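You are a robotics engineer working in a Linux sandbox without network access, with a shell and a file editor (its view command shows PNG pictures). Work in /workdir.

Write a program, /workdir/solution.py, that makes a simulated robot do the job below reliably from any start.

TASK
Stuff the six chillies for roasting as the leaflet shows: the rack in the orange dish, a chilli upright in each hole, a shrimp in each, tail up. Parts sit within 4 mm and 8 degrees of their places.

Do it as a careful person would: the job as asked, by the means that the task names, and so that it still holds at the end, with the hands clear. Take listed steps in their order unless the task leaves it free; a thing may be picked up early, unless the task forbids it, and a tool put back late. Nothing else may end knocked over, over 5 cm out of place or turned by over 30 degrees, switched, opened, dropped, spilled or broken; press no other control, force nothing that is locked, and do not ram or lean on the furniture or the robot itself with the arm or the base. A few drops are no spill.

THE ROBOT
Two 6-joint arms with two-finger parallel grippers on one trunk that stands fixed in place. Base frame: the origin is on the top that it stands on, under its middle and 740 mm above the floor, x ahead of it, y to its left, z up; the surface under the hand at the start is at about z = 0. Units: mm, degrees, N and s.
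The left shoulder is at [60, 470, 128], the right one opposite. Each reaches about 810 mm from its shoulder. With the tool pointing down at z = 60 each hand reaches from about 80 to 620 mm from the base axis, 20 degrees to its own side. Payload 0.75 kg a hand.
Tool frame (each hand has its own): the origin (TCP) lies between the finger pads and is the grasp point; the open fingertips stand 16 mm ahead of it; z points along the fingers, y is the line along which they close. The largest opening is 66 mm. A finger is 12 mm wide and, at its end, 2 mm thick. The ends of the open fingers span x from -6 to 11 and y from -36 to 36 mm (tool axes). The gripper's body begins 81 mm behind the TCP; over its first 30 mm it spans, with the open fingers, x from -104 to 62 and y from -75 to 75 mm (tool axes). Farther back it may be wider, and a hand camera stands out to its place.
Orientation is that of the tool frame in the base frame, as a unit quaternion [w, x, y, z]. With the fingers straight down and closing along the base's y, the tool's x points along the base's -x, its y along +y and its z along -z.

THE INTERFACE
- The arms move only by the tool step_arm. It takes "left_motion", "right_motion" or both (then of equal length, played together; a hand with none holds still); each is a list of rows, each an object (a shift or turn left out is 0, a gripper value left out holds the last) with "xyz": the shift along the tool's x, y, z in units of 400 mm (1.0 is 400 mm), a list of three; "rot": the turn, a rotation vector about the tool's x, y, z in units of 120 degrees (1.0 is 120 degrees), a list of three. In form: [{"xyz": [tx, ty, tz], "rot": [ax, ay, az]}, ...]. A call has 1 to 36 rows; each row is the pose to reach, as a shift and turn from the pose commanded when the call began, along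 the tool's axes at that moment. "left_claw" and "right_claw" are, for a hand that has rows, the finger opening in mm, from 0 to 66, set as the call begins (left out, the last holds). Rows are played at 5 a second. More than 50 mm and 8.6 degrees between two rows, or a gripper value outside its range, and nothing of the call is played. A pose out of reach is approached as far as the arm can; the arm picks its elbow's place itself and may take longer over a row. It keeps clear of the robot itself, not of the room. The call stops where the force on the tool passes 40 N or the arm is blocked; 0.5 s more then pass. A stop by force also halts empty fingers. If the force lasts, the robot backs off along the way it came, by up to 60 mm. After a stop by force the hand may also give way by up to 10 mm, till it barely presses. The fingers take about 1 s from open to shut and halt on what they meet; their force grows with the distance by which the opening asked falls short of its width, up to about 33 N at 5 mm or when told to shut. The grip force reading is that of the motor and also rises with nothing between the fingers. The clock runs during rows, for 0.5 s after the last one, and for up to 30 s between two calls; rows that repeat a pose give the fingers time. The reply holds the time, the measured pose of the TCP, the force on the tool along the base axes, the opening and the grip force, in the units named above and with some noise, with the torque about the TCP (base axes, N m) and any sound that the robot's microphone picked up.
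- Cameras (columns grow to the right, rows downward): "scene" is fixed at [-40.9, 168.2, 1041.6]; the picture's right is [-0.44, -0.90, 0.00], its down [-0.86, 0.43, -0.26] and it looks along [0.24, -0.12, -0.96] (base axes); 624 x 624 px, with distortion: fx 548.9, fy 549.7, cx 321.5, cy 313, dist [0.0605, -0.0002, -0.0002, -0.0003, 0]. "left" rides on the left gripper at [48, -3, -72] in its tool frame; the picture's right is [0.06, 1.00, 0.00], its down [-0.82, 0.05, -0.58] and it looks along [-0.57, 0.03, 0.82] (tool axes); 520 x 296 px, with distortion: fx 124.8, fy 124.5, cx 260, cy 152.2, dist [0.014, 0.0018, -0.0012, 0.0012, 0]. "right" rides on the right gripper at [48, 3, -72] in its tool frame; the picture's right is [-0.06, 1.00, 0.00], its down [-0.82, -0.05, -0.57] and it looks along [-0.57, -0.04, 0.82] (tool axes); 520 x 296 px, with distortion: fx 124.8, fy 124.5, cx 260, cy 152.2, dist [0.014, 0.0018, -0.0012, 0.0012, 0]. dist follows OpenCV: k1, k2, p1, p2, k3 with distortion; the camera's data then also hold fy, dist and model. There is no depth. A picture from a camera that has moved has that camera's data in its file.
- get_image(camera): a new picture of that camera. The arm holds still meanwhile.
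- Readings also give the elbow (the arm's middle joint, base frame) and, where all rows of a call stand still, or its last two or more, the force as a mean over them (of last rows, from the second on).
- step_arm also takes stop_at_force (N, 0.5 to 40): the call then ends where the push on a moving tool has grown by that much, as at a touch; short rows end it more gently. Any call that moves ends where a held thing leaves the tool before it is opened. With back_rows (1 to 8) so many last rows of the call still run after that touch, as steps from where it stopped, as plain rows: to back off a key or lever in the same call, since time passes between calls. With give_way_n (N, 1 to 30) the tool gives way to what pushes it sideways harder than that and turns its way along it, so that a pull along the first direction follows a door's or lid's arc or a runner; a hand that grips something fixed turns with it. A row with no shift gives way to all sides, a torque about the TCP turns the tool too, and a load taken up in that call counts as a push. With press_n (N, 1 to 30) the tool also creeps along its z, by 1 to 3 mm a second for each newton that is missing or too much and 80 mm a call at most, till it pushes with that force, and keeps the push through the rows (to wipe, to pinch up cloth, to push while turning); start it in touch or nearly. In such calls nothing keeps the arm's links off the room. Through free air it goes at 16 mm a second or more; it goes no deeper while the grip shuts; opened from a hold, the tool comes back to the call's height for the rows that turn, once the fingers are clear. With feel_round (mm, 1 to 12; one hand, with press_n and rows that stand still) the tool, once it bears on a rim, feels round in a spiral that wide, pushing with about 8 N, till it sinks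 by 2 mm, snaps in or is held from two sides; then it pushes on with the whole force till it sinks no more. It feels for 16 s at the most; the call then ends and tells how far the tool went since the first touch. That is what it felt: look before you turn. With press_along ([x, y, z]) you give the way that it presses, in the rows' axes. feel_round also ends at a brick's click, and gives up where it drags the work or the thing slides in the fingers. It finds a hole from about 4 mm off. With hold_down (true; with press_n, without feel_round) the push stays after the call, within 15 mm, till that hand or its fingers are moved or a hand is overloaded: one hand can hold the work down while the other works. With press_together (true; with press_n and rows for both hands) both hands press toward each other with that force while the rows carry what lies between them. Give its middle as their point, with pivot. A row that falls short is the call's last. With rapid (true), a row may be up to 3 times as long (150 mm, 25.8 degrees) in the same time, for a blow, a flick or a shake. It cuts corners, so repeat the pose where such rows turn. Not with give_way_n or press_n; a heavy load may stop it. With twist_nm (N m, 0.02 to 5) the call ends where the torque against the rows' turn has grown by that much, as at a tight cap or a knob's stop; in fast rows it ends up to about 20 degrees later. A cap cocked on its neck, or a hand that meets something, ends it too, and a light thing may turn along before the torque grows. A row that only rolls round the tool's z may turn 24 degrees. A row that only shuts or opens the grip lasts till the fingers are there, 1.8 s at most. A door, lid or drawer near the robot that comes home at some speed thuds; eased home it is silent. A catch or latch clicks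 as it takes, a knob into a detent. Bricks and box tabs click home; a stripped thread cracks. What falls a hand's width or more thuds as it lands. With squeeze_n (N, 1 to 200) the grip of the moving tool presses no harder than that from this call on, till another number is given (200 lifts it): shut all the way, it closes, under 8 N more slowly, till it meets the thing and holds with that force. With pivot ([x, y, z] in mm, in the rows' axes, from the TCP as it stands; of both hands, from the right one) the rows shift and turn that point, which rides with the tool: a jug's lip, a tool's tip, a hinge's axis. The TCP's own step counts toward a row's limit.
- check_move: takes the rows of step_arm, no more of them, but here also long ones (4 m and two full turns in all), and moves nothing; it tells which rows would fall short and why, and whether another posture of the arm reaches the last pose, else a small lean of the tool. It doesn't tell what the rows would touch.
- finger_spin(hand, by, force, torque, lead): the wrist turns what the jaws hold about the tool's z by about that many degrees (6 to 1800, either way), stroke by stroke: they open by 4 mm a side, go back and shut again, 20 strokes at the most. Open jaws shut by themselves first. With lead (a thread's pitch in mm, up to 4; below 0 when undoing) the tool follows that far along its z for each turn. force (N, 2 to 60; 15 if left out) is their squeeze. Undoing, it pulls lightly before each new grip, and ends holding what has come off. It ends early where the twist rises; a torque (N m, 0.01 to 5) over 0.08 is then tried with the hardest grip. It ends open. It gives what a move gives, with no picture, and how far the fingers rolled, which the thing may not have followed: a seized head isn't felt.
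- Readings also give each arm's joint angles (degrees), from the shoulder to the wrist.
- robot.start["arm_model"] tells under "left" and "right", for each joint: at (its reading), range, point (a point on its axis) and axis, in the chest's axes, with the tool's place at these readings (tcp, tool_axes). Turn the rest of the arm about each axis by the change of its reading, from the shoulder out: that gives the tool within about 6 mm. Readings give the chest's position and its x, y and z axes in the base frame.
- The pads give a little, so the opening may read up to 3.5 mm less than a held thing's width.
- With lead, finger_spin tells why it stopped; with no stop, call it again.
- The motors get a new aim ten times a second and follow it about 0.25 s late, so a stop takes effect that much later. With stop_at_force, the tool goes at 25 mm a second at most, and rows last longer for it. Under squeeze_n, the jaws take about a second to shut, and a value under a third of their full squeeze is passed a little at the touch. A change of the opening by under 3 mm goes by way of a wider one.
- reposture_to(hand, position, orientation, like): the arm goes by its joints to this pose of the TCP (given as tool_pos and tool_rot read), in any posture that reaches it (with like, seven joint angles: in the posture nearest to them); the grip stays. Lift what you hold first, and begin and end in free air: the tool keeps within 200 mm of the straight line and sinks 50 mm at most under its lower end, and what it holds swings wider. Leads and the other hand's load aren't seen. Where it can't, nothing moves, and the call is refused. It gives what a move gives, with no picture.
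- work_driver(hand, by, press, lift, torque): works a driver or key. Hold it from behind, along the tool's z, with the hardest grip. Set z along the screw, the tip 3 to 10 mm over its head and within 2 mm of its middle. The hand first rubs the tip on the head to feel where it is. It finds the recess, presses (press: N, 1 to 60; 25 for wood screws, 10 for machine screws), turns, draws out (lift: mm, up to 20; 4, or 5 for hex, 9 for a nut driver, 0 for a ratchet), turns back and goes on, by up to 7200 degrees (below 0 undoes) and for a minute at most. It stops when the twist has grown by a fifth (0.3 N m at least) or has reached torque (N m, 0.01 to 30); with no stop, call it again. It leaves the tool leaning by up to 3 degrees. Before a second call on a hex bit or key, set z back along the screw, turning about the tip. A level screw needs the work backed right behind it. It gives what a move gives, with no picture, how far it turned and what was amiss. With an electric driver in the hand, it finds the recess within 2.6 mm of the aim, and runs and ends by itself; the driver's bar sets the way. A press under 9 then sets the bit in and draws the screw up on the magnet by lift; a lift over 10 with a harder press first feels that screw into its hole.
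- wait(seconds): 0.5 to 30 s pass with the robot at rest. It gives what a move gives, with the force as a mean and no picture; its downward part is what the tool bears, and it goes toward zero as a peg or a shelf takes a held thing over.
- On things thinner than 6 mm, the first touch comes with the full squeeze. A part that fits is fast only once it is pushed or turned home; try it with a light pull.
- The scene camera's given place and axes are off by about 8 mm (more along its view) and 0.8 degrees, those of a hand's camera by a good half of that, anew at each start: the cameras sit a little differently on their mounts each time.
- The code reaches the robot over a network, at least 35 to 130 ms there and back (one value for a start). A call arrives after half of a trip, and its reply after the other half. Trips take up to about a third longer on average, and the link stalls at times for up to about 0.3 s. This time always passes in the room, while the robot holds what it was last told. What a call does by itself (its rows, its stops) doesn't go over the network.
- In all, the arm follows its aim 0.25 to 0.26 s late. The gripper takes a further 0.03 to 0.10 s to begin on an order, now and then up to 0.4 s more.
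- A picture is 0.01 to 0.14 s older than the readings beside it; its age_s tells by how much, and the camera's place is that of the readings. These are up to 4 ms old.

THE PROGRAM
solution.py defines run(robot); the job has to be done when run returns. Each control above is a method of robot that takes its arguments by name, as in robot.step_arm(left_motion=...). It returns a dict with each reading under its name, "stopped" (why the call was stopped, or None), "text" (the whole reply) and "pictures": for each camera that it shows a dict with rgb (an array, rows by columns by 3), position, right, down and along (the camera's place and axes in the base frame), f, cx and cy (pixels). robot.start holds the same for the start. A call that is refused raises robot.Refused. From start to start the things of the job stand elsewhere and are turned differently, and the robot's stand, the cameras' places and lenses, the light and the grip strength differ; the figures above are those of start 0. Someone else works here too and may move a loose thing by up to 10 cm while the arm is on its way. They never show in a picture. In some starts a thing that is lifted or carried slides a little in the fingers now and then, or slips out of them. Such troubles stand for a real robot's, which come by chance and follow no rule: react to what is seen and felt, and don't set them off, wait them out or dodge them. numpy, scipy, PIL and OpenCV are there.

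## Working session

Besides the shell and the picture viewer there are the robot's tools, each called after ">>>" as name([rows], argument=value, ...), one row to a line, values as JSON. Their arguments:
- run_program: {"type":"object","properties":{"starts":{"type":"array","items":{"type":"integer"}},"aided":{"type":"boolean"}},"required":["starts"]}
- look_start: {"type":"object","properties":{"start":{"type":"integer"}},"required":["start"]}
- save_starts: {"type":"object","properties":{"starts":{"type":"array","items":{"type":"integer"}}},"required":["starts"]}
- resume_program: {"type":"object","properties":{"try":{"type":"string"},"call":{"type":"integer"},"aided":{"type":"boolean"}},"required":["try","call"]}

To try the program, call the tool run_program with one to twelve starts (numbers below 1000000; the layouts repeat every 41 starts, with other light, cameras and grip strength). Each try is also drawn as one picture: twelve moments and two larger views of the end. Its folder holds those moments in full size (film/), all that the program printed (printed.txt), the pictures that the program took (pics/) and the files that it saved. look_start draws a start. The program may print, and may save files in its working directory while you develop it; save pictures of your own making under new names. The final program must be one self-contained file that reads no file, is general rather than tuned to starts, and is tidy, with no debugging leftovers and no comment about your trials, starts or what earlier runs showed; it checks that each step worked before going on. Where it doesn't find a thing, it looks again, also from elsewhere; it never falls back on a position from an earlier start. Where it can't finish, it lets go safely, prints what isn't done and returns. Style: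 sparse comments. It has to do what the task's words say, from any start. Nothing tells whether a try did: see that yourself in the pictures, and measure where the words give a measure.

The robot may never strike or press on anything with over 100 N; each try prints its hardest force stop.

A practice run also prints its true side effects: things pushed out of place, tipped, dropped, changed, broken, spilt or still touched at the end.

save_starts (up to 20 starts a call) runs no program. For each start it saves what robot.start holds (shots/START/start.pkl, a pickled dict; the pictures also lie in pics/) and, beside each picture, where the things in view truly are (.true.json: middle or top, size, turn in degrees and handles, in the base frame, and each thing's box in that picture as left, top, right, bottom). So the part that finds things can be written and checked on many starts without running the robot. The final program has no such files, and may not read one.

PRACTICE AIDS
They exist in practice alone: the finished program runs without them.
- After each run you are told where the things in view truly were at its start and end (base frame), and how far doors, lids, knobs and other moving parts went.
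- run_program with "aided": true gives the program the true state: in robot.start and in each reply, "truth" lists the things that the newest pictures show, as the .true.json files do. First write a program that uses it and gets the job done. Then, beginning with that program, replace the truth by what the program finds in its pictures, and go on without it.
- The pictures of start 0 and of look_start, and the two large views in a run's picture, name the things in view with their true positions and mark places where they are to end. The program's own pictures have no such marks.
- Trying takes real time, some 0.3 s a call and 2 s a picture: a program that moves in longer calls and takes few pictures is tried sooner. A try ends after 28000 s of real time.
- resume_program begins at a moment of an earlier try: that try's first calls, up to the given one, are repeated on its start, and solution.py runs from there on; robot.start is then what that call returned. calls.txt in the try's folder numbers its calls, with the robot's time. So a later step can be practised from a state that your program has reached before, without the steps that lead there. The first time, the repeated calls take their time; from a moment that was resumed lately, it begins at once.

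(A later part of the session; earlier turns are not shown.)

```bash
cd /workdir; cat src/food.py src/plan.py dev/hooks.py dev/build.sh
```

```text
# ------------------------------------------------------------------- parts

FLOOR = 4.0


@dataclass(eq=False)
class Hold:
    """A way to grip: where on the part, and how far in from the fingertips."""
    frame: np.ndarray
    depth: float
    opening: float
    width: tuple
    release: float
    squeeze: float
    drops: tuple
    leans: tuple
    aside: float = 0.0
    cost: float = 0.0


class Rack:
    name, colour, tone, mass = "rack", None, "glow", 0.35
    top = Hold(pose(None, [0, 0, DECK]), 12, 48, (22, 36), 42, 200, (0,), range(-30, 31, 5))
    balls = np.array([[x, y, z, 4] for x in np.linspace(-90, 90, 7) for y in (-55, 0, 55) for z in (4, 38)], float)

    @staticmethod
    def outline(eye):
        return EDGES["rack"], np.zeros(len(EDGES["rack"]), bool)


class Tab:
    """An end of the rack, by which it can be slid with the chillies in it."""
    name, mass, balls = "rack", 0.0, np.array([[0.0, 0, 60, 1]])
    top = Hold(pose(None, [0, 0, 58]), 5, 54, (34, 46), 52, 15, (0,), range(-30, 31, 10))


class Handle:
    """The nearer of the dish's two handles: all that shows well of it once the rack is in."""
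    colour, tone = "orange", "redness"

    @staticmethod
    def outline(eye):
        return HANDLE * [np.sign(eye[0]), np.sign(eye[0]), 1], np.ones(len(HANDLE), bool)


class Food:
    mass = 0.02

    def __init__(self):
        self.balls, self.outline, self.board = self.shape.balls, self.shape.outline, self.name + " board"

    def seat(self, hole):
        """Its place in the rack's frame, with its x pointing outward."""
        x, y, _ = HOLES[hole]
        return flat_pose(x, y, 90 * np.sign(y), self.level)

    def lying(self, x, y, yaw, rest, ground):
        turn, height = self.rests[rest]
        R = rot([0, 0, yaw]) @ rot(turn)
        return pose(R, [x, y, ground + height] - R @ self.middle)

    def centre(self, T):
        return apply(T, self.middle)

    def guesses(self, view, ground, cell=2.0):
        """Where such things seem to lie, as (score, x, y, yaw, rest), best first."""
        found, (x, y) = [], stencil_grid(56, cell)
        low, high = view.C[:2, 3] - 300, view.C[:2, 3] + 300
        for rest in range(len(self.rests)):
            T = self.lying(0, 0, 0, rest, 0)
            centres = apply(T, self.shape.centres)
            out = np.hypot(x[..., None] - centres[:, 0], y[..., None] - centres[:, 1]) - self.shape.radii
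            stencils = self.stencils(out.min(axis=2) < 0, np.abs(out.min(axis=2) - 6) < 4, out.argmin(axis=2))
            edges = self.outline(apply(inv(T), 400 * UP))[0] @ T[:3, :3].T + [T[:3, 3], [0, 0, 0]]
            hits = view.scan(stencils, edges, ground + self.rests[rest][1], cell, range(0, 360, 10), low, high, 30)
            found += [(*hit, rest) for hit in hits if hit[0] > 0.3]
        return sorted(found, reverse=True)[:12]


class Chilli(Food):
    """Its frame has the tip for its origin and z toward the mouth."""
    name, shape, colour, tone, bar, standing_bar = "chilli", Pod(), "yellow", "glow", 0.62, 0.55
    middle, rests, level, turns = (0, 0, 44), [([0, 81, 0], 14.3)], 0.0, (0, 180)
    sides = (Hold(pose(None, [0, 0, 60]), 7, 52, (27, 38), 43, 15, (3,), range(20, 46, 5)),
             Hold(pose(None, [0, 0, 68]), 3, 18, (1, 10), 14, 15, (3,), (45, 50, 55), aside=13, cost=40))
    top = Hold(pose(None, [0, 0, 62]), 5, 46, (27, 38), 43, 12, (1.5,), range(-30, 31, 10))

    @staticmethod
    def stencils(inside, outside, ring):
        return {"yellow": balanced(inside, outside)}


class Shrimp(Food):
    """Its frame has the head's end for its origin, z along the straight part and x toward the tail."""
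    name, shape, colour, tone, bar, standing_bar = "shrimp", Curl(), None, "flush", 0.7, 0.63
    middle, rests, level, turns = (18, 0, 32), [([-92, 0, 0], 8.3), ([92, 0, 0], 8.3)], 33.9, (0,)
    sides = (Hold(pose(rot([0, 6, 0]), [0, 0, 37]), 3, 36, (10, 21), 28, 12, (9, 12, 15, 18, 21), range(25, 46, 5)),)
    top = Hold(pose(None, [5, 0, 50]), 6, 32, (9, 21), 30, 15, (2,), range(-30, 31, 10))

    @staticmethod
    def stencils(inside, outside, ring):
        body, tail = inside & (ring <= 25), inside & (ring > 25)
        return {"flesh": balanced(body, outside, 0.65), "red": balanced(tail, body, 0.35)}


RACK, TAB, CHILLI, SHRIMP = Rack(), Tab(), Chilli(), Shrimp()


class Part:
    """Its pose is kept against what carries it: a board, the rack, a hand or the top itself."""

    def __init__(self, kind, carrier, T):
        self.kind, self.hole, self.hold = kind, None, None
        self.put(T, carrier)

    def put(self, T, carrier=None):
        self.carrier = carrier or self.carrier
        self.local = inv(self.carrier()) @ T

    @property
    def T(self):
        return self.carrier() @ self.local

    @property
    def centre(self):
        return self.kind.centre(self.T)


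# ---------------------------------------------------------------- planning

def pad(depth):
    """The middle of the finger pads, this far from their tips, in the tool's frame."""
    return np.array([4.4 - 0.085 * depth, 0, 16 - depth])


def tool_at(axes, point, depth):
    return pose(axes, point - axes @ pad(depth))


def side_grips(hold, T, leans):
    """Poses of the tool, in a lying part's frame, with the fingers leaning toward its lower end."""
    H = T @ hold.frame
    across = hold.aside * unit(np.cross(UP, H[:3, 2]))
    return {(way, side, lean): inv(T) @ tool_at(tool_axes(bearing(-way * H[:3, 2]), way * lean), H[:3, 3] + side * across, hold.depth)
            for way in (1, -1) for side in ((1, -1) if hold.aside else (0,)) for lean in leans}


def top_grips(hold):
    """Leans and poses of the tool, in a standing part's frame."""
    return [(lean, tool_at(tool_axes(head, lean), hold.frame[:3, 3], hold.depth)) for head in (0, 180) for lean in hold.leans]


def backed(T, mm):
    return shifted(T, -mm * T[:3, 2])


def clearance(arm, room, q, balls):
    return room.gaps(arm_balls(arm, q, balls)).min()


def strain(q):
    """Zero in easy postures, growing toward a straight wrist, a straight elbow and the joints' ends."""
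    near = [35 - q[4], q[4] - 108, 45 - q[2], abs(q[3]) - 120, abs(q[5]) - 150]
    return float((np.maximum(near, 0) ** 2).sum() / 60)


def ease(arm, room, poses, opening, jump=50):
    """How well the arm takes the worst of these poses: zero at best, minus infinity where it can't."""
    worst, balls, last = 0.0, hand_balls(opening), None
    for T in poses:
        q = arm.solve(T)
        if q is None or (last is not None and np.abs(q - last).max() > jump):
            return -np.inf
        gaps = room.gaps(arm_balls(arm, q, balls))
        fingers, body = gaps[:FINGERS].min(), gaps[FINGERS:].min()
        if fingers < 1 or body < 4:
            return -np.inf
        worst, last = min(worst, 2 * min(fingers - 5, 0) + min(body - 15, 0) - strain(q)), q
    return worst


STRIDE = np.array([9, 9, 8, 4, 4, 2.0])  # roughly the hand's travel in mm for a degree of each joint


def grown_route(seeds, is_clear, rounds=300):
    """Grow two random trees toward each other; each node is kept as the way to it from its root."""
    rng, trees = np.random.default_rng(0), [list(ways) for ways in seeds]
    ends = [tree[0][0] for tree in trees]
    low = np.maximum(np.min(ends, axis=0) - 40, [-170, -95, 25, -170, 20, -170])
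    high = np.minimum(np.max(ends, axis=0) + 40, [170, 60, 165, 170, 120, 170])

    def extend(tree, target, steps):
        way = min(tree, key=lambda way: np.abs(way[-1] - target) @ STRIDE)
        for _ in range(steps):
            share = min(1, 120 / (np.abs(target - way[-1]) @ STRIDE + 1e-9))
            q = way[-1] + share * (target - way[-1])
            if not is_clear(way[-1], q):
                break
            way = way + [q]
            tree.append(way)
            if share == 1:
                return way, True
        return way, False

    for k in range(rounds):
        one, _ = extend(trees[k % 2], rng.uniform(low, high), 3)
        other, met = extend(trees[1 - k % 2], one[-1], 30)
        if met:
            route = other + one[-2::-1] if k % 2 else one + other[-2::-1]
            kept = [0]
            while kept[-1] < len(route) - 1:
                later = range(len(route) - 1, kept[-1], -1)
                kept.append(next((i for i in later if is_clear(route[kept[-1]], route[i])), kept[-1] + 1))
            return [route[i] for i in kept]
    return None


def find_route(arm, room, goal, balls):
    """Joint angles to pass on the way to `goal`; None if no way is clear."""
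    start = arm.q
    ends = [(arm.chain.forward(q)[:3, 3], clearance(arm, room, q, balls) - 2) for q in (start, goal)]

    def lifted(q, by):
        higher = arm.solve(shifted(arm.tool(q), by * UP), 2.0)
        return q if higher is None else higher

    def leg_is_clear(need, a, b):
        """Near its ends a route makes do with the room that they have, and it dips no lower than they lie."""
        n = int(np.ceil(np.abs(b - a) @ STRIDE / 25))
        for i in range(n):
            q = a + (b - a) * (i + 0.5) / n
            here = arm.chain.forward(q)[:3, 3]
            wanted = min(need, *(free + 0.2 * np.linalg.norm(here - end) for end, free in ends))
            if here[2] < min(100, *(end[2] - 5 for end, _ in ends)) or clearance(arm, room, q, balls) < wanted:
                return False
        return True

    routes = [[start, goal]]
    for by in (30, 70, 120):
        a, b = lifted(start, by), lifted(goal, by)
        routes += [[start, lifted((start + goal) / 2, by), goal], [start, a, b, goal], [start, a, lifted((a + b) / 2, by), b, goal]]
    for need in (20, 10):
        is_clear = partial(leg_is_clear, need)
        route = next((route for route in routes if all(map(is_clear, route, route[1:]))), None)
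        if route is None:
            seeds = [[[q]] + [[q, lifted(q, by)] for by in (30, 70) if is_clear(q, lifted(q, by))] for q in (start, goal)]
            route = grown_route(seeds, is_clear)
        if route is not None:
            return route[1:]
    return None


def gaze(arm, room, balls, target, distance, head, toward=0.0, slant=0.0, tip=0.0):
    """Joint angles that put `target` high in the picture, or `tip` degrees lower, as near to the wish as the arm allows."""
    away = unit((target - arm.chain.shoulder) * [1, 1, 0])
    wish = np.tan(np.radians(slant)) * heading(toward) - UP
    options = [(2 * abs(out) + 2 * abs(1 - scale) + abs(turn) / 60, out, scale, turn)
               for out in (0, 0.2, -0.2, 0.4, -0.4, 0.7, 1.0) for scale in (1, 0.85, 1.15, 0.7, 1.4) for turn in (0, 30, -30, 60, -60, 180)]
    for _, out, scale, turn in sorted(options):
        z = unit(wish + out * away)
        y = unit(np.cross(z, heading(head + turn)))
        R = np.c_[np.cross(y, z), y, z] @ rot([0, tip, 0])
        q = arm.solve(pose(R, target - scale * distance * z - R @ [56, 0, -72]), 8.0)
        if q is not None and strain(q) < 3 and clearance(arm, room, q, balls) > 25:
            return q
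    return None

# ---- dev hooks
import pickle, time, traceback
np.set_printoptions(precision=1, suppress=True, linewidth=220)
LIMIT=1150; LOG=[]; TR=[]; STATE={'truth':None,'t':0,'depth':0}
TN={'dish':'roasting dish','rack':'chilli rack','chilli board':'chilli board','shrimp board':'shrimp board'}
def note(*a):
    TR.append(f"{len(LOG)-1:4d} {STATE['t']:5.0f}s "+' '*STATE['depth']+' '.join(str(x) for x in a))
def strip(d):
    d=dict(d)
    if d.get('pictures'): d['pictures']={k:{a:b for a,b in p.items() if a!='rgb'} for k,p in d['pictures'].items()}
    return d
class Rec:
    def __init__(s,r): s.r=r; s.start=r.start; s.Refused=r.Refused; LOG.append(('start',None,strip(r.start)))
    def __getattr__(s,n):
        def f(**k):
            if len(LOG)>LIMIT: raise RuntimeError('call limit')
            try: d=getattr(s.r,n)(**k)
            except s.Refused as e:
                LOG.append((n,k,{'refused':str(e)})); note('REFUSED',n,e); raise
            LOG.append((n,k,strip(d))); STATE['t']=d.get('t',STATE['t'])
            if n=='get_image': STATE['truth']=d.get('truth')
            if d.get('stopped'): note('STOPPED',d['stopped'])
            for line in d['text'].split('\n'):
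                if any(w in line for w in('sound','heard','thud','short','click')) and n!='check_move': note('TEXT',line[:200])
            return d
        return f
def show(x):
    if isinstance(x,Arm): return x.side
    if isinstance(x,Part): return f'<{x.kind.name} {x.hole} {(x.kind.centre(x.T) if isinstance(x.kind,Food) else x.T[:3,3])}>'
    if isinstance(x,(Food,Rack)): return x.name
    if isinstance(x,Plan): return f'Plan({x.score:.0f},{show(x.arm)},{show(x.part)}'+(',wall' if getattr(x.how,'aside',0) else '')+')'
    if isinstance(x,Fit): return f'Fit(n{x.count},q{x.quality:.2f})'
    if isinstance(x,(bool,int,str,type(None),np.bool_)): return str(x)
    if isinstance(x,float): return f'{x:.2f}'
    if isinstance(x,np.ndarray): return str(x) if x.ndim==1 else f'@{x[:3,3]}'
    return '_'
def traced(cls,name,before=True,after=None):
    if not hasattr(cls,name): return
    f=getattr(cls,name)
    def g(self,*a,**k):
        if before: note(name,*[show(x) for x in a])
        STATE['depth']+=1; t0=time.process_time()
        try: r=f(self,*a,**k)
        except Setback as e:
            note('SETBACK in',name,e); raise
        finally: STATE['depth']-=1
        if after: after(self,r,time.process_time()-t0,*a)
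        return r
    setattr(cls,name,g)
def true_centre(part): return apply(part.T,(0,0,36) if part.kind is CHILLI else (18,0,32))
def versus(part):
    if part.kind is RACK: ts=[t for t in STATE['truth'] or [] if t['name']==TN['rack']]; c=apply(part.T,[0,0,35])
    else: ts=[t for t in STATE['truth'] or [] if part.kind.name in t['name'] and t['name'][0] in 'hw']; c=true_centre(part)
    if not ts: return f'{c}'
    t=min(ts,key=lambda t:np.linalg.norm(c-t['centre']))
    return f"{c} err {c-t['centre']} tilt {angle(part.T[:3,2],UP):.1f}/{t['tilt']} yaw {bearing(part.T[:3,0]):.0f}/{t['yaw']}"
SNAPS={}
def carrier_name(J,p):
    c=p.carrier
    for a in J.arms:
        if a.held is p: return a.side
    return c.args[0] if isinstance(c,partial) else None
def hold_index(p): return None if p.hold is None else -1 if p.hold is p.kind.top else p.kind.sides.index(p.hold)
def state_of(J):
    W=J.world
    return dict(x=W.x.copy(),P=W.P.copy(),stance=dict(W.stance),fallen=J.fallen,known=set(W.known),leaflet=J.leaflet.copy(),charted=J.charted,seated=J.seated,doubted=set(J.doubted),
        arms=[(a.q.copy(),a.opening,a in J.parked,a.command.copy(),a.way.copy(),a.lag.gain.copy(),a.lag.cov.copy(),a.load) for a in J.arms],
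        parts=[('tab' if p.kind is TAB else p.kind.name,p.hole,p.local.copy(),carrier_name(J,p),hold_index(p)) for p in J.parts],truth=STATE['truth'],
        done=[(p.kind.name,p.hole) for p in J.kept if p in J.parts],drift=J.drift.copy(),unchecked=set(J.unchecked))
def load_state(J,s):
    W=J.world; W.keep(s['x'].copy(),s['P'].astype(float)); W.stance=dict(s['stance']) if 'stance' in s else {n:pose(None,[0,0,h]) for n,h in s['height'].items()}; J.fallen=s.get('fallen',False); W.known=set(s['known'])
    J.leaflet,J.charted,J.seated,J.doubted,J.unchecked=s['leaflet'],s['charted'],s['seated'],set(s['doubted']),set(s['unchecked'])
    K={'tab':TAB,'rack':RACK,'chilli':CHILLI,'shrimp':SHRIMP}; J.drift=s.get('drift',pose())
    for a,(q,o,p,c,w,g,cov,load) in zip(J.arms,s['arms']):
        a.q,a.opening,a.command,a.way,a.lag.gain,a.lag.cov,a.load=q,o,c,w,g.copy(),cov.copy(),load
        if p: J.parked.add(a)
    for kn,hole,local,car,hi in s['parts']:
        arm=next((a for a in J.arms if a.side==car),None)
        p=Part(K[kn],(lambda a=arm:a.T) if arm else J.carrier(car),pose()); p.local=local; p.hole=hole; J.parts.append(p)
        p.hold=None if hi is None else p.kind.top if hi==-1 else p.kind.sides[hi]
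        if arm: arm.held=p
        if (kn,hole) in s['done']: J.kept.add(p)
    J.truth=s['truth']
def snap(J,view):
    s=state_of(J); s['P']=s['P'].astype('f4'); s['view']=(view.arm.side,view.q.copy(),view.C.copy(),set(view.shown)); SNAPS[len(LOG)-1]=s
MARKS={}
def after_look(J,view,dt,arm):
    snap(J,view)
    o=[]
    for n in sorted(view.shown):
        t=[t for t in STATE['truth'] or [] if t['name']==TN[n]]; x=J.world.x[SPOTS[n]]
        o.append(n[:2]+(str(np.r_[x[:2]-t[0]['centre'][:2],wrap(x[2]-t[0]['yaw'],180)]) if t else ''))
    note('look',arm.side,arm.T[:3,3],*o,'DOUBT' if J.doubted else '',*J.doubted,f'{dt:.1f}s')

def truth_of(J,hole,T=None):
    T=T or STATE['truth']
    if not T: return ''
    r=[t for t in T if t['name']=='chilli rack']
    if r: STATE['rack']=r[0]
    rack=STATE['rack']; a=np.radians(rack['yaw']); X=np.array([np.cos(a),np.sin(a)]); X*=np.sign(-X[1]); Y=np.array([-X[1],X[0]])
    s=1 if hole<3 else -1; H=np.array(rack['centre'][:2])+HOLES[hole][0]*X+HOLES[hole][1]*Y; o=''
    for t in T:
        c=np.array(t['centre'])
        if t['name'][0]=='h' and np.linalg.norm(c[:2]-H)<12: o+=f" C t{t['tilt']} z{c[2]:.0f}"
    for t in T:
        c=np.array(t['centre']); w=np.radians(t['yaw'])
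        if t['name'][0]=='w' and np.linalg.norm(c[:2]-20*np.array([np.cos(w),np.sin(w)])-H)<20:
            spin=(t['yaw']-np.degrees(np.arctan2(*(s*Y)[::-1]))+180)%360-180
            o+=f" | S t{t['tilt']} spin{spin:.0f} out{(c[:2]-H)@Y*s-18:.1f} sd{(c[:2]-H)@X:.1f} z{c[2]:.0f}"
    return o

def brief(s):
    import re
    m=re.search(r'C t(\d+) z(\d+) \| S t(\d+) spin(\S+) out(\S+) sd(\S+) z(\d+)',s)
    if not m: return s
    c,_,t,sp,o,sd,z=map(float,m.groups())
    return f"{c:.0f}/{t:.0f}/{sp:.0f} {o:.1f},{sd:.0f},{z-70:.0f}"+' X'*bool(np.hypot(t,sp)>8 or np.linalg.norm([o,sd,z-70])>4)
def est(J,hole):
    c,s=J.standing(CHILLI,hole),J.standing(SHRIMP,hole)
    if c is None: return 'empty'
    o=f"C{J.posture(c)[0][:2]}"
    if s: R=inv(c.T)@s.T; o+=f" S{J.posture(s)[0]} c{J.posture(s)[1]} r{rotvec(R[:3,:3])[1]:.1f} h{R[:3,3]-[0,0,33.9]}"
    return o
def rk():
    T=STATE['truth'] or []; r,d=[next((t for t in T if t['name']==n),None) for n in('chilli rack','roasting dish')]
    return f"R{r['centre'][0]-d['centre'][0]:.0f},{r['centre'][1]-d['centre'][1]:.0f},{(r['yaw']-d['yaw']+90)%180-90:.0f}" if r and d else 'R?'
def hook():
    def marked(name):
        f=getattr(Job,name)
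        def g(J,*a):
            MARKS[len(LOG)-1]=state_of(J); return f(J,*a)
        setattr(Job,name,g)
    for n in 'fetch inspect nestle straighten seat_rack'.split(): marked(n)
    for n in 'survey locate search lift_rack bring_rack lower_rack seat_rack fetch lay_down deliver stand inspect regrip straighten nudge_rack nestle release lift_out fill recover close_on withdraw lose set_down set_right audit peer confirm'.split(): traced(Job,n)
    traced(Job,'look',False,after_look)
    traced(Job,'admit',False,lambda J,r,dt,v,n: r and note('admit',n,J.world.x[SPOTS[n]],f'{dt:.1f}s'))
    for n in 'plan_rack plan_fetch plan_regrip plan_rest'.split(): traced(Job,n,False,lambda J,r,dt,*a,n=n:note(n,show(r),f'{dt:.1f}s'))
    0 and traced(Job,'is_crooked',False,lambda J,r,dt,p,*a:p.kind is SHRIMP and note('crooked',p.hole,p.kind.name,r,*J.posture(p)))
    traced(Job,'best_stop',False,lambda J,r,dt,*a: J.holder() and note('best_stop',r))
    global fit
    real_fit=fit
    def fit(outline,guess,*a,**k):
        r=real_fit(outline,guess,*a,**k); STATE.setdefault('fits',[]).append(f'n{r.count},q{r.quality:.2f},{gap(r.T,guess)[0]:.0f}mm,{gap(r.T,guess)[1]:.0f}d'); return r
    def fits(): return ' '.join(STATE.pop('fits',[]))
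    traced(Job,'measure_held',False,lambda J,r,dt,*v: note('held',r,versus(v[0].arm.held),fits()))
    traced(Job,'review',False,lambda J,r,dt,v,food,*a: note('review',food.name,J.count(food),*([versus(a[0])] if a and a[0] is not None else []),fits(),f'{dt:.1f}s'))
    def mis(J,r,dt):
        T=STATE['truth'] or []; a,b=[next((t['centre'][:2] for t in T if t['name']==TN[n]),[np.nan]*2) for n in('rack','dish')]
        note('misfit',show(float(r)),J.world.x[SPOTS['rack']]-J.world.x[SPOTS['dish']],'true',np.subtract(a,b),fits()); note('#misfit',show(float(r)),rk())
    traced(Job,'rack_misfit',False,mis)
    def insp(J,r,dt,hole):
        note('fits',fits()); note('#insp',hole,rk(),truth_of(J,hole),'||',est(J,hole))
        for food in(CHILLI,SHRIMP):
            p=J.standing(food,hole)
            if p: note('stands',food.name,versus(p),'posture',*J.posture(p))
    traced(Job,'inspect',False,insp)
    def now(J,hole): return brief(truth_of(J,hole,LOG[-1][2].get('truth')))
    def mouth(J,r,dt,arm,*holes): len(holes)==2 and note('#mouth',holes[0],rk(),now(J,holes[0]),'|',now(J,holes[1]),'||',r.ravel(),J.world.x[SPOTS['rack']])
    traced(Job,'sight_mouths',False,mouth)
    real_draw=Job.draw_together; rng=np.random.default_rng()
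    def draw(J,c):
        global CLASP
        CLASP=rng.choice([26.6,28.0]); STATE['col']=(J,c)
        note('#draw',c,CLASP,'dip',J.dip,'side',np.array([J.wanted_mouth(h)[1] for h in (c,c+3)]))
        try: real_draw(J,c)
        finally:
            STATE['col']=None
            note('#drawn',rk(),' | '.join(f'{now(J,h):19s}' for h in range(6)))
    Job.draw_together=draw
    def gripped(A,r,dt,*a):
        if STATE.get('col') and a[0]<29:
            J,c=STATE['col']; t=apply(inv(J.world.spot('rack'))@A.T,TIPS)-[HOLES[c][0],0,LENGTH]
            note('#pair',c,rk(),now(J,c),'|',now(J,c+3),'||','tips',t,'w',A.opening,'f',A.squeeze,f"{LOG[-1][2]['t']-LOG[-2][2].get('t',0):.1f}s")
    traced(Arm,'grip',False,gripped)
    traced(Job,'plan_clasp',False,lambda J,r,dt,c: note('#plan',r.arm.side,r.how,f'{r.score:.0f} {dt:.1f}s'))
    def after(J,r,dt):
        note('#left',r)
        for k in range(1):
            note('#wait',rk(),' | '.join(f'{now(J,h):19s}' for h in range(6))); J.robot.wait(seconds=20)
    traced(Job,'work',False,after)
    traced(Job,'release',False,lambda J,r,dt,arm,hole,*a: note('#rel',hole,rk(),now(J,hole)))
    def aud(J,r,dt):
        note('#aud ',rk(),' | '.join(f'{now(J,h):19s}' for h in range(6)),f'{dt:.0f}s')
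        def e(h):
            if len(J.contents(h))<2: return '-'
            c,s=J.contents(h); (sw,ow,sp),sh=J.posture(s)
            return f"{-J.posture(c)[0][1]:.0f}/{ow:.0f}/{sp:.0f} {sh[0]:.1f},{sh[1]*(-1 if h<3 else 1):.0f},{sh[2]:.0f} r{gap(J.berth(SHRIMP,h),s.T)[1]:.0f}".replace('-0 ','0 ')+f' h{(inv(J.seat(h))@s.T)[0,3]:.1f}'+'*'*bool(J.is_crooked(s))+'o'*bool(J.is_off(s))+'!'*bool(J.sits_badly(h,0))
        note('#est ',' '*len(rk()),' | '.join(f'{e(h):19s}' for h in range(6)))
    traced(Job,'audit',False,aud)
    traced(Job,'reach',False,lambda J,r,dt,arm,T,*a: note('reach',T[:3,3],'miss',r,'F',np.array(arm.reply[arm.side+'_force']),'o',arm.opening))
    traced(Job,'travel',False,lambda J,r,dt,arm,q: note('travel',arm.side,q.round(),f'{dt:.1f}s'))
    traced(Arm,'grip',False,lambda A,r,dt,*a: note('grip',*a,'->',r))
hook()
real_run=run
def run(robot):
    try: real_run(Rec(robot))
    except Exception: print(traceback.format_exc()[-400:]); note(traceback.format_exc())
    finally:
        pickle.dump(LOG,open('log.pkl','wb')); pickle.dump(SNAPS,open('snaps.pkl','wb')); pickle.dump(MARKS,open('marks.pkl','wb')); open('trace.txt','w').write('\n'.join(TR)+'\n')
        print('calls',len(LOG),'t',STATE['t'])
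#!/bin/bash
cd /workdir; (cd src; cat kin.py arm.py room.py vision.py shapes.py world.py food.py plan.py bench.py job.py) > solution.py; [ $# -gt 0 ] && cat "$@" >> solution.py; python3 -m py_compile solution.py
```

```bash
cd /workdir; cat src/bench.py
```

```text
# ------------------------------------------------------------------- bench

# Views for the left arm, mirrored for the right: target, distance, the tool's heading, and the way and angle of the slant.
TOUR = [((260, 290), 370, 180, 0, 0), ((230, 30), 320, 180, -90, 12), ((400, 20), 290, 180, 0, 20), ((280, 130), 330, -90, -90, 15),
        ((280, 300), 290, 90, 0, 20), ((290, 40), 250, 135, -60, 30), ((270, 290), 270, -135, -90, 25), ((300, 0), 230, -120, -30, 25)]
FLATS = ("shrimp board", "dish", "rack", "chilli board")
OPEN, LEAFLET_BAR = 66, 0.55


class Setback(Exception):
    """A step went wrong; it may be tried again."""


class Bench:
    """What is known of the things on the top, and the ways to move among them and look at them."""

    def __init__(self, robot):
        self.robot = robot
        self.arms = [Arm(robot, "right"), Arm(robot, "left")]
        self.world = World(self.arms)
        self.parts, self.parked, self.doubted = [], set(), set()
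        self.leaflet, self.leaflet_score = flat_pose(460, 0, -90), LEAFLET_BAR
        self.charted, self.seated, self.fallen, self.views = False, False, False, {}

    def carrier(self, name):
        return partial(self.world.spot, name) if name else pose

    def lying(self, food):
        return [part for part in self.parts if part.kind is food and part.hole is None and all(part is not arm.held for arm in self.arms)]

    def standing(self, food, hole):
        return next((part for part in self.parts if part.kind is food and part.hole == hole), None)

    def count(self, food):
        return sum(part.kind is food for part in self.parts)

    def nearer_arm(self, point):
        return min(self.arms, key=lambda arm: np.linalg.norm(arm.chain.shoulder - point))

    def room(self, mover, skip=()):
        room = Room()
        room.posts += [(0, 0, radius, top) for radius, top in ((62, 50), (48, 130), (32, 1100))]
        room.box(self.leaflet @ pose(rot([-20, 0, 0])), [-350, -8, -50], [350, 200, 290])
        for arm in self.arms:
            room.posts += [(*arm.chain.shoulder[:2], radius, top) for radius, top in ((116, 84), (76, 190))]
            if arm is not mover and arm not in skip:
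                room.add(arm_balls(arm, arm.q, np.vstack([HAND_BALLS, [[0, 0, -35, 55]]])))
        frames = [(name, self.world.spot(name)) for name in self.world.known if name not in skip]
        if self.seated and "dish" not in skip:
            frames.append(("dish", shifted(self.world.spot("rack"), -FLOOR * UP)))
        for part in self.parts:
            if part.kind is RACK and part not in skip:
                frames.append(("rack", part.T))
            elif part not in skip:
                room.add(placed(part.T, part.kind.balls))
        for name, T in frames:
            for low, high in BOXES[name]:
                room.box(T, low, high)
        return room

    def free_space(self, arm, skip=()):
        """The room to keep clear of; while things are unaccounted for, it takes in all that may stand on the top."""
        room = self.room(arm, (arm.held, *skip))
        if not self.charted:
            room.box(pose(), [100, -600, 0], [520, 600, 110 if any(part.hole is not None for part in self.parts) else 80])
        return room

    @staticmethod
    def balls(arm):
        hand = hand_balls(arm.opening)
        return hand if arm.held is None else np.vstack([hand, placed(arm.held.local, arm.held.kind.balls)])

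    # Moving

    def check(self, arm, went):
        part = arm.held
        if part is not None and not (part.hold.width[0] < arm.opening < part.hold.width[1] and arm.squeeze > 3):
            self.lose(arm)
            raise Setback(f"the {part.kind.name} left the fingers")
        if not went:
            raise Setback(f"the {arm.side} arm was stopped: {arm.reply['stopped']}")

    def lose(self, arm):
        part, arm.held, arm.load = arm.held, None, 0.0
        self.parts.remove(part)
        self.fallen = part.kind is RACK
        arm.grip(part.hold.release)

    def travel(self, arm, q):
        route = None if q is None else find_route(arm, self.free_space(arm), q, self.balls(arm))
        if route is None:
            raise Setback(f"the {arm.side} arm has no clear way")
        self.parked.discard(arm)
        self.check(arm, arm.follow(route, rest=2))

    def reach(self, arm, T, step=12.0, within=None, point=(0, 0, 0), **options):
        path = arm.line(T, step)
        if path is None:
            raise Setback(f"the {arm.side} arm doesn't reach")
        self.check(arm, arm.follow(path, **options))
        if within:
            self.check(arm, arm.settle(T, within, point))
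        return apply(arm.T, point) - apply(T, point)

    def park(self, arm):
        if arm not in self.parked:
            self.travel(arm, arm.solve(pose(tool_axes(180, 0), [300, arm.chain.shoulder[1], 220])))
            self.parked.add(arm)

    def other(self, arm):
        return self.arms[arm is self.arms[0]]

    def make_way(self, arm):
        if self.other(arm).held is None:
            self.park(self.other(arm))

    def open_wide(self, arm):
        if arm.held is None and arm.opening < OPEN - 3:
            arm.grip(OPEN, rows=2)

    # Looking

    def look(self, arm):
        view = View(arm, self.robot.get_image(camera=arm.side)["pictures"][arm.side])
        if not self.charted and arm.opening > OPEN - 3:
            self.world.seat_camera(view)
        view.shown, missed = self.world.absorb(view, lambda name: self.room(arm, [name]))
        self.doubted = (self.doubted | missed) - view.shown
        self.views[arm] = view
        return view

    def prospect(self, arm, q, name):
        """How much of a flat thing's outline, lengthwise and across, a picture from q would show."""
        now, arm.q = arm.q, q
        room = self.room(arm, [name])
        edges = self.world.in_sight(self.views[arm], name, arm.camera(q, arm.error)[0], self.world.x, lambda name: room)
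        arm.q = now
        lengthwise = np.sum(np.abs(edges[:, 1, 0]) > 0.7)
        return np.sqrt(lengthwise * (len(edges) - lengthwise))

    def peer(self, arm, name, options, tries=2):
        """Look for a partly hidden thing from the best of these postures, till it shows where it was thought."""
        room, balls = self.free_space(arm), self.balls(arm)
        options = [q for q in options if q is not None and strain(q) < 3 and clearance(arm, room, q, balls) > 25]
        options.sort(key=lambda q: np.abs(q - arm.q).sum() / 25 - min(self.prospect(arm, q, name), 35))
        for q in options[:tries]:
            self.travel(arm, q)
            view = self.look(arm)
            if name in view.shown:
                return view
        return None

    def glance(self, arm, target, *wish):
        self.make_way(arm)
        self.open_wide(arm)
        q = gaze(arm, self.free_space(arm), self.balls(arm), np.asarray(target, float), *wish)
        if q is None:
            return None
        self.travel(arm, q)
        return self.look(arm)

    def tour(self, arm, shift=0.0):
        side = np.sign(arm.chain.shoulder[1])
        for (x, y), distance, head, toward, slant in TOUR:
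            view = self.glance(arm, (x - shift / 2, side * (y + shift), 0), distance, side * head, side * toward, slant)
            if view is not None:
                yield view

    def admit(self, view, name):
        """Look for a flat thing in a picture. Of its two like ways round, it gets the one nearer to what it had."""
        world, before = self.world, self.world.x[SPOTS[name]][2]

        def guesses(lift):
            return [(x, y, before + wrap(yaw - before, 180)) for score, x, y, yaw in flat_guesses(view, name, lift)[:3] if score > 0.36]

        places = guesses(world.stance[name][2, 3])
        if name == "rack" and self.fallen:
            # It may have come down on the dish's rim or on a board's edge.
            starts = [flat_pose(*place, lift) for lift in (0, 13, 26) for place in guesses(lift)]
            fits = [self.measure(RACK, T, raised(T, DECK), [8, 5, 3, 5, 5, 6], [view], [name]) for T in starts]
            fits = [found for found in fits if found.quality > 0.7 and found.count > 90]
            if not fits:
                return False
            place, world.stance[name] = split(max(fits, key=lambda found: found.quality).T)
            places = [place]
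            if max(gap(world.stance[name], pose())) < 2.5:
                world.stance[name] = pose()
        found = world.admit(view, name, places, lambda name: self.room(view.arm, [name]))
        if found:
            self.doubted.discard(name)
        return found

    def survey(self):
        """Find the flat things, and from them how each arm differs from its readings."""
        world = self.world
        for arm in self.arms:
            before = world.x.copy(), world.P.copy(), set(world.known)
            for shift in (0, 50, -50):
                agreed = 0
                for view in self.tour(arm, shift):
                    agreed += min(len(view.shown), 2)
                    for name in FLATS:
                        if name not in world.known and (world.known or name == FLATS[0] or shift):
                            self.admit(view, name)
                    if "rack" in world.known:
                        for score, *place in leaflet_guesses(view, world.x[SPOTS["rack"]][0] + 50):
                            if score > self.leaflet_score:
                                self.leaflet, self.leaflet_score = flat_pose(*place), score
                if agreed >= 7 and not self.doubted:
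                    break
                world.keep(before[0].copy(), before[1].copy())
                world.known, self.doubted = set(before[2]), set()
            else:
                raise Setback(f"the {arm.side} hand's pictures don't agree with each other")
        self.doubted.clear()
        self.locate(*(name for name in FLATS if name not in world.known))
        if self.leaflet_score == LEAFLET_BAR:
            self.leaflet[0, 3] = 15 + max(apply(world.spot(name), EDGES[name][:, 0])[:, 0].max() for name in FLATS)
        self.charted = True

    def locate(self, *names):
        """Find these flat things anew: first near where they were, then anywhere."""
        world, charted = self.world, self.charted
        missing = [name for name in FLATS if name in names]
        world.known -= set(missing)
        self.charted = False
        lookers = [self.other(arm) if arm.held.kind is RACK else arm for arm in self.arms if arm.held is not None]
        try:
            while missing:
                last = world.spot(missing[0])[:3, 3]
                arms = lookers or sorted(self.arms, key=lambda arm: arm is not self.nearer_arm(last))
                near = (self.glance(arms[0], last, 300, head) for head in (180, 130, -130) if last.any())
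                for view in chain(filter(None, near), *(self.tour(arm, shift) for shift in (0, 60) for arm in arms)):
                    missing = [name for name in missing if not self.admit(view, name)]
                    if not missing:
                        return
                raise Setback("not found: " + ", ".join(missing))
        finally:
            self.charted = charted

    def confirm(self, arm, *names):
        """Make sure that these flat things stand where they were thought."""
        unsure = [name for name in names if name in self.doubted or name not in self.world.known]
        if unsure and all(name in self.world.known for name in unsure):
            view = self.glance(arm, self.world.spot(unsure[0])[:3, 3], 240, 180)
            unsure = [name for name in unsure if view is None or name not in view.shown]
        if unsure:
            self.locate(*unsure)

    def ground(self, x, y):
        """What a thing at this spot lies on, and how high that is."""
        for name, height in (("rack", DECK), ("dish", FLOOR), ("chilli board", BOARD), ("shrimp board", BOARD)):
            T = self.world.spot(name)
            if name in self.world.known and np.all(np.abs(apply(inv(T), [x, y, 0])[:2]) < BOXES[name][0][1][:2]):
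                return name, T[2, 3] + height
        return None, 0.0

    def measure(self, kind, guess, pivot, spread, views, skip):
        hides = self.room(views[0].arm, skip).hides
        return fit(kind, guess, pivot, spread, [(view, hides) for view in views])

    def measure_lying(self, food, T, view, skip, wide=1.0):
        return self.measure(food, T, pose(None, food.centre(T)), [1, 1, 5 * wide, 3.5 * wide, 3.5 * wide, 0.7], [view], skip)

    def in_full_view(self, view, food, T, skip, within):
        eye, pts = view.C[:3, 3], apply(T, food.shape.centres)
        distance = np.linalg.norm(eye - food.centre(T))
        seen = view.clear(view.pixels(pts), 6) & ~self.room(view.arm, skip).hides(eye, pts)
        return seen.mean() > 0.8 and distance < within and eye[2] - food.centre(T)[2] > 0.6 * distance

    def review(self, view, food, wanted=None):
        """Bring the list of lying parts up to date with a picture."""
        for part in self.lying(food):
            if part is wanted or self.in_full_view(view, food, part.T, [part], 240):
                found = self.measure_lying(food, part.T, view, [part])
                if found.quality > food.bar - 0.14 * (part is wanted and gap(found.T, part.T)[0] < 7) and found.count > 20:
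                    part.put(found.T)
                elif part is wanted or found.quality < food.bar - 0.15:
                    self.parts.remove(part)
        for level in (0.7 * BOARD, FLOOR + DECK):
            for _, x, y, yaw, rest in food.guesses(view, level) if self.count(food) < 6 else []:
                name, ground = self.ground(x, y)
                T = food.lying(x, y, yaw, rest, ground)
                if abs(ground - level) < 10 and self.count(food) < 6 and self.is_new(food, T) and self.in_full_view(view, food, T, [], 330):
                    tries = [self.measure_lying(food, food.lying(x, y, yaw + turn, rest, ground), view, [], 1.6) for turn in food.turns]
                    found = max(tries, key=lambda found: found.quality)
                    if found.quality > food.bar and self.is_new(food, found.T):
                        self.parts.append(Part(food, self.carrier(name), found.T))

    def is_new(self, food, T):
        room = Room()
        for part in self.parts:
            room.add(placed(part.T, part.kind.balls))
        return np.median(room.gaps(placed(T, food.balls * [1, 1, 1, 0]))) > 2

    def search(self, food):
        """Look till all six are accounted for: on their board, round the dish, and then everywhere."""
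        board, dish = self.world.spot(food.board), self.world.spot("rack" if self.seated else "dish")
        spots = [board[:3, 3] + [x, y, 0] for x, y in ((-70, 0), (-100, 70), (-100, -70), (10, 70), (10, -70), (50, 0))]
        spots += [(board[:3, 3] + dish[:3, 3]) / 2] + [apply(dish, [x, y, 0]) for x, y in ((0, 0), (0, 110), (0, -110), (140, 0), (-140, 0))]
        spots += sorted((np.array([x, y, 0.0]) for x in (150, 290, 430) for y in range(-560, 561, 160)),
                        key=lambda spot: np.linalg.norm(spot - board[:3, 3]))
        for k, spot in enumerate(spots):
            if self.count(food) == 6:
                return
            view = self.glance(self.nearer_arm(spot + 0.3 * board[:3, 3]), spot, 210, 180 + 25 * ((k + 1) % 3 - 1))
            if view is not None:
                self.review(view, food)
```

```bash
cd /workdir; cat dev/flow.py; ls runs | tr '\n' ' '; echo; for r in runs/03[3-7]*; do echo "$r $(tail -2 $r/printed.txt | tr '\n' ' ' | cut -c1-200)"; done
```

```text
import sys,re,glob
ST=r'(\d+)/(\d+)/(-?\d+) (\S+),(\S+),(-?\d+)( X)?'
def short(l): return ' | '.join(f"{c}/{t:>2}/{sp:>2} {float(o):3.0f},{float(sd):2.0f}{'x' if x else ' '}" for c,t,sp,o,sd,z,x in re.findall(ST,l))
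for n in sys.argv[1:]:
    r,s=n.split('_'); print('==',n); on=False; acts=''
    for l in open(f'/workdir/runs/{r}_start{s}/trace.txt'):
        w=l.split()
        if '#aud' in l: on=True; print(f'{w[0]:>4} {acts:22s}',f'{w[3]:8s}',short(l)); acts=''
        elif on and '#rel' in l: acts+='n'+w[3]
        elif on and '#draw ' in l: acts+='S'+w[3]
        elif on and ' nudge_rack' in l and 'SETBACK' not in l: acts+='N'
        elif '#left' in l: print(l[:200].rstrip())
003_start12 004_start12 005_start0 005_start3 005_start38 005_start9 006_start0 006_start3 007_start0 008_start38 009_start38 010_start38 011_start38 012_start38 013_start38 014_start1 014_start14 014_start15 014_start18 014_start22 014_start29 014_start30 014_start31 014_start5 014_start7 015_start3 016_start2 017_start2 018_start2 019_start3 020_start17 020_start2 020_start3 020_start5 021_start17 021_start2 021_start3 021_start47 021_start49 021_start5 021_start51 021_start52 022_start17 023_start2 023_start3 023_start47 023_start49 023_start5 023_start52 024_start2 024_start3 024_start47 024_start52 024_start7 024_start9 025_start1 025_start3 025_start47 025_start52 025_start7 025_start9 026_start1 026_start3 026_start47 026_start52 026_start7 026_start9 027_start10 027_start11 027_start13 027_start4 027_start6 027_start8 028_start0 029_start10 029_start13 029_start4 030_start4 031_start10 031_start4 032_start16 032_start19 032_start20 032_start21 033_start19 033_start20 033_start23 033_start24 034_start25 034_start26 034_start27 034_start28 034_start32 034_start33 034_start34 034_start35 035_start36 035_start37 035_start39 035_start41 035_start42 035_start43 036_start44 036_start45 036_start46 036_start48 037_start50 037_start53 037_start54 037_start55 037_start56 037_start57 038_start58 038_start59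 038_start60 038_start61 038_start62 039_start59 039_start63 039_start64 039_start65 
runs/033_start19 All six chillies are stuffed. calls 1090 t 1899.9 
runs/033_start20 All six chillies are stuffed. calls 1008 t 1817.0 
runs/033_start23 All six chillies are stuffed. calls 1090 t 1866.5 
runs/033_start24 All six chillies are stuffed. calls 1084 t 1908.3 
runs/034_start25 All six chillies are stuffed. calls 1156 t 1967.9 
runs/034_start26 All six chillies are stuffed. calls 1071 t 1830.8 
runs/034_start27 All six chillies are stuffed. calls 1051 t 1820.5 
runs/034_start28 All six chillies are stuffed. calls 1122 t 1893.8 
runs/034_start32 All six chillies are stuffed. calls 1124 t 1932.9 
runs/034_start33 All six chillies are stuffed. calls 1157 t 2048.6 
runs/034_start34 All six chillies are stuffed. calls 1138 t 1919.7 
runs/034_start35 All six chillies are stuffed. calls 1189 t 1997.6 
runs/035_start36  calls 1401 t 2372.3 
runs/035_start37  calls 1401 t 2265.1 
runs/035_start39  calls 1401 t 2136.5 
runs/035_start41  calls 1401 t 2305.4 
runs/035_start42  calls 1401 t 2306.9 
runs/035_start43  calls 1401 t 2328.6 
runs/036_start44  calls 951 t 1597.9 
runs/036_start45  calls 951 t 1608.4 
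runs/036_start46  calls 951 t 1591.3 
runs/036_start48  calls 951 t 1613.0 
runs/037_start50  calls 1001 t 1695.9 
runs/037_start53 All six chillies are stuffed. calls 954 t 1789.4 
runs/037_start54  calls 1001 t 1742.0 
runs/037_start55  calls 1001 t 1750.0 
runs/037_start56  calls 1001 t 1831.7 
runs/037_start57  calls 1001 t 1697.8 
```

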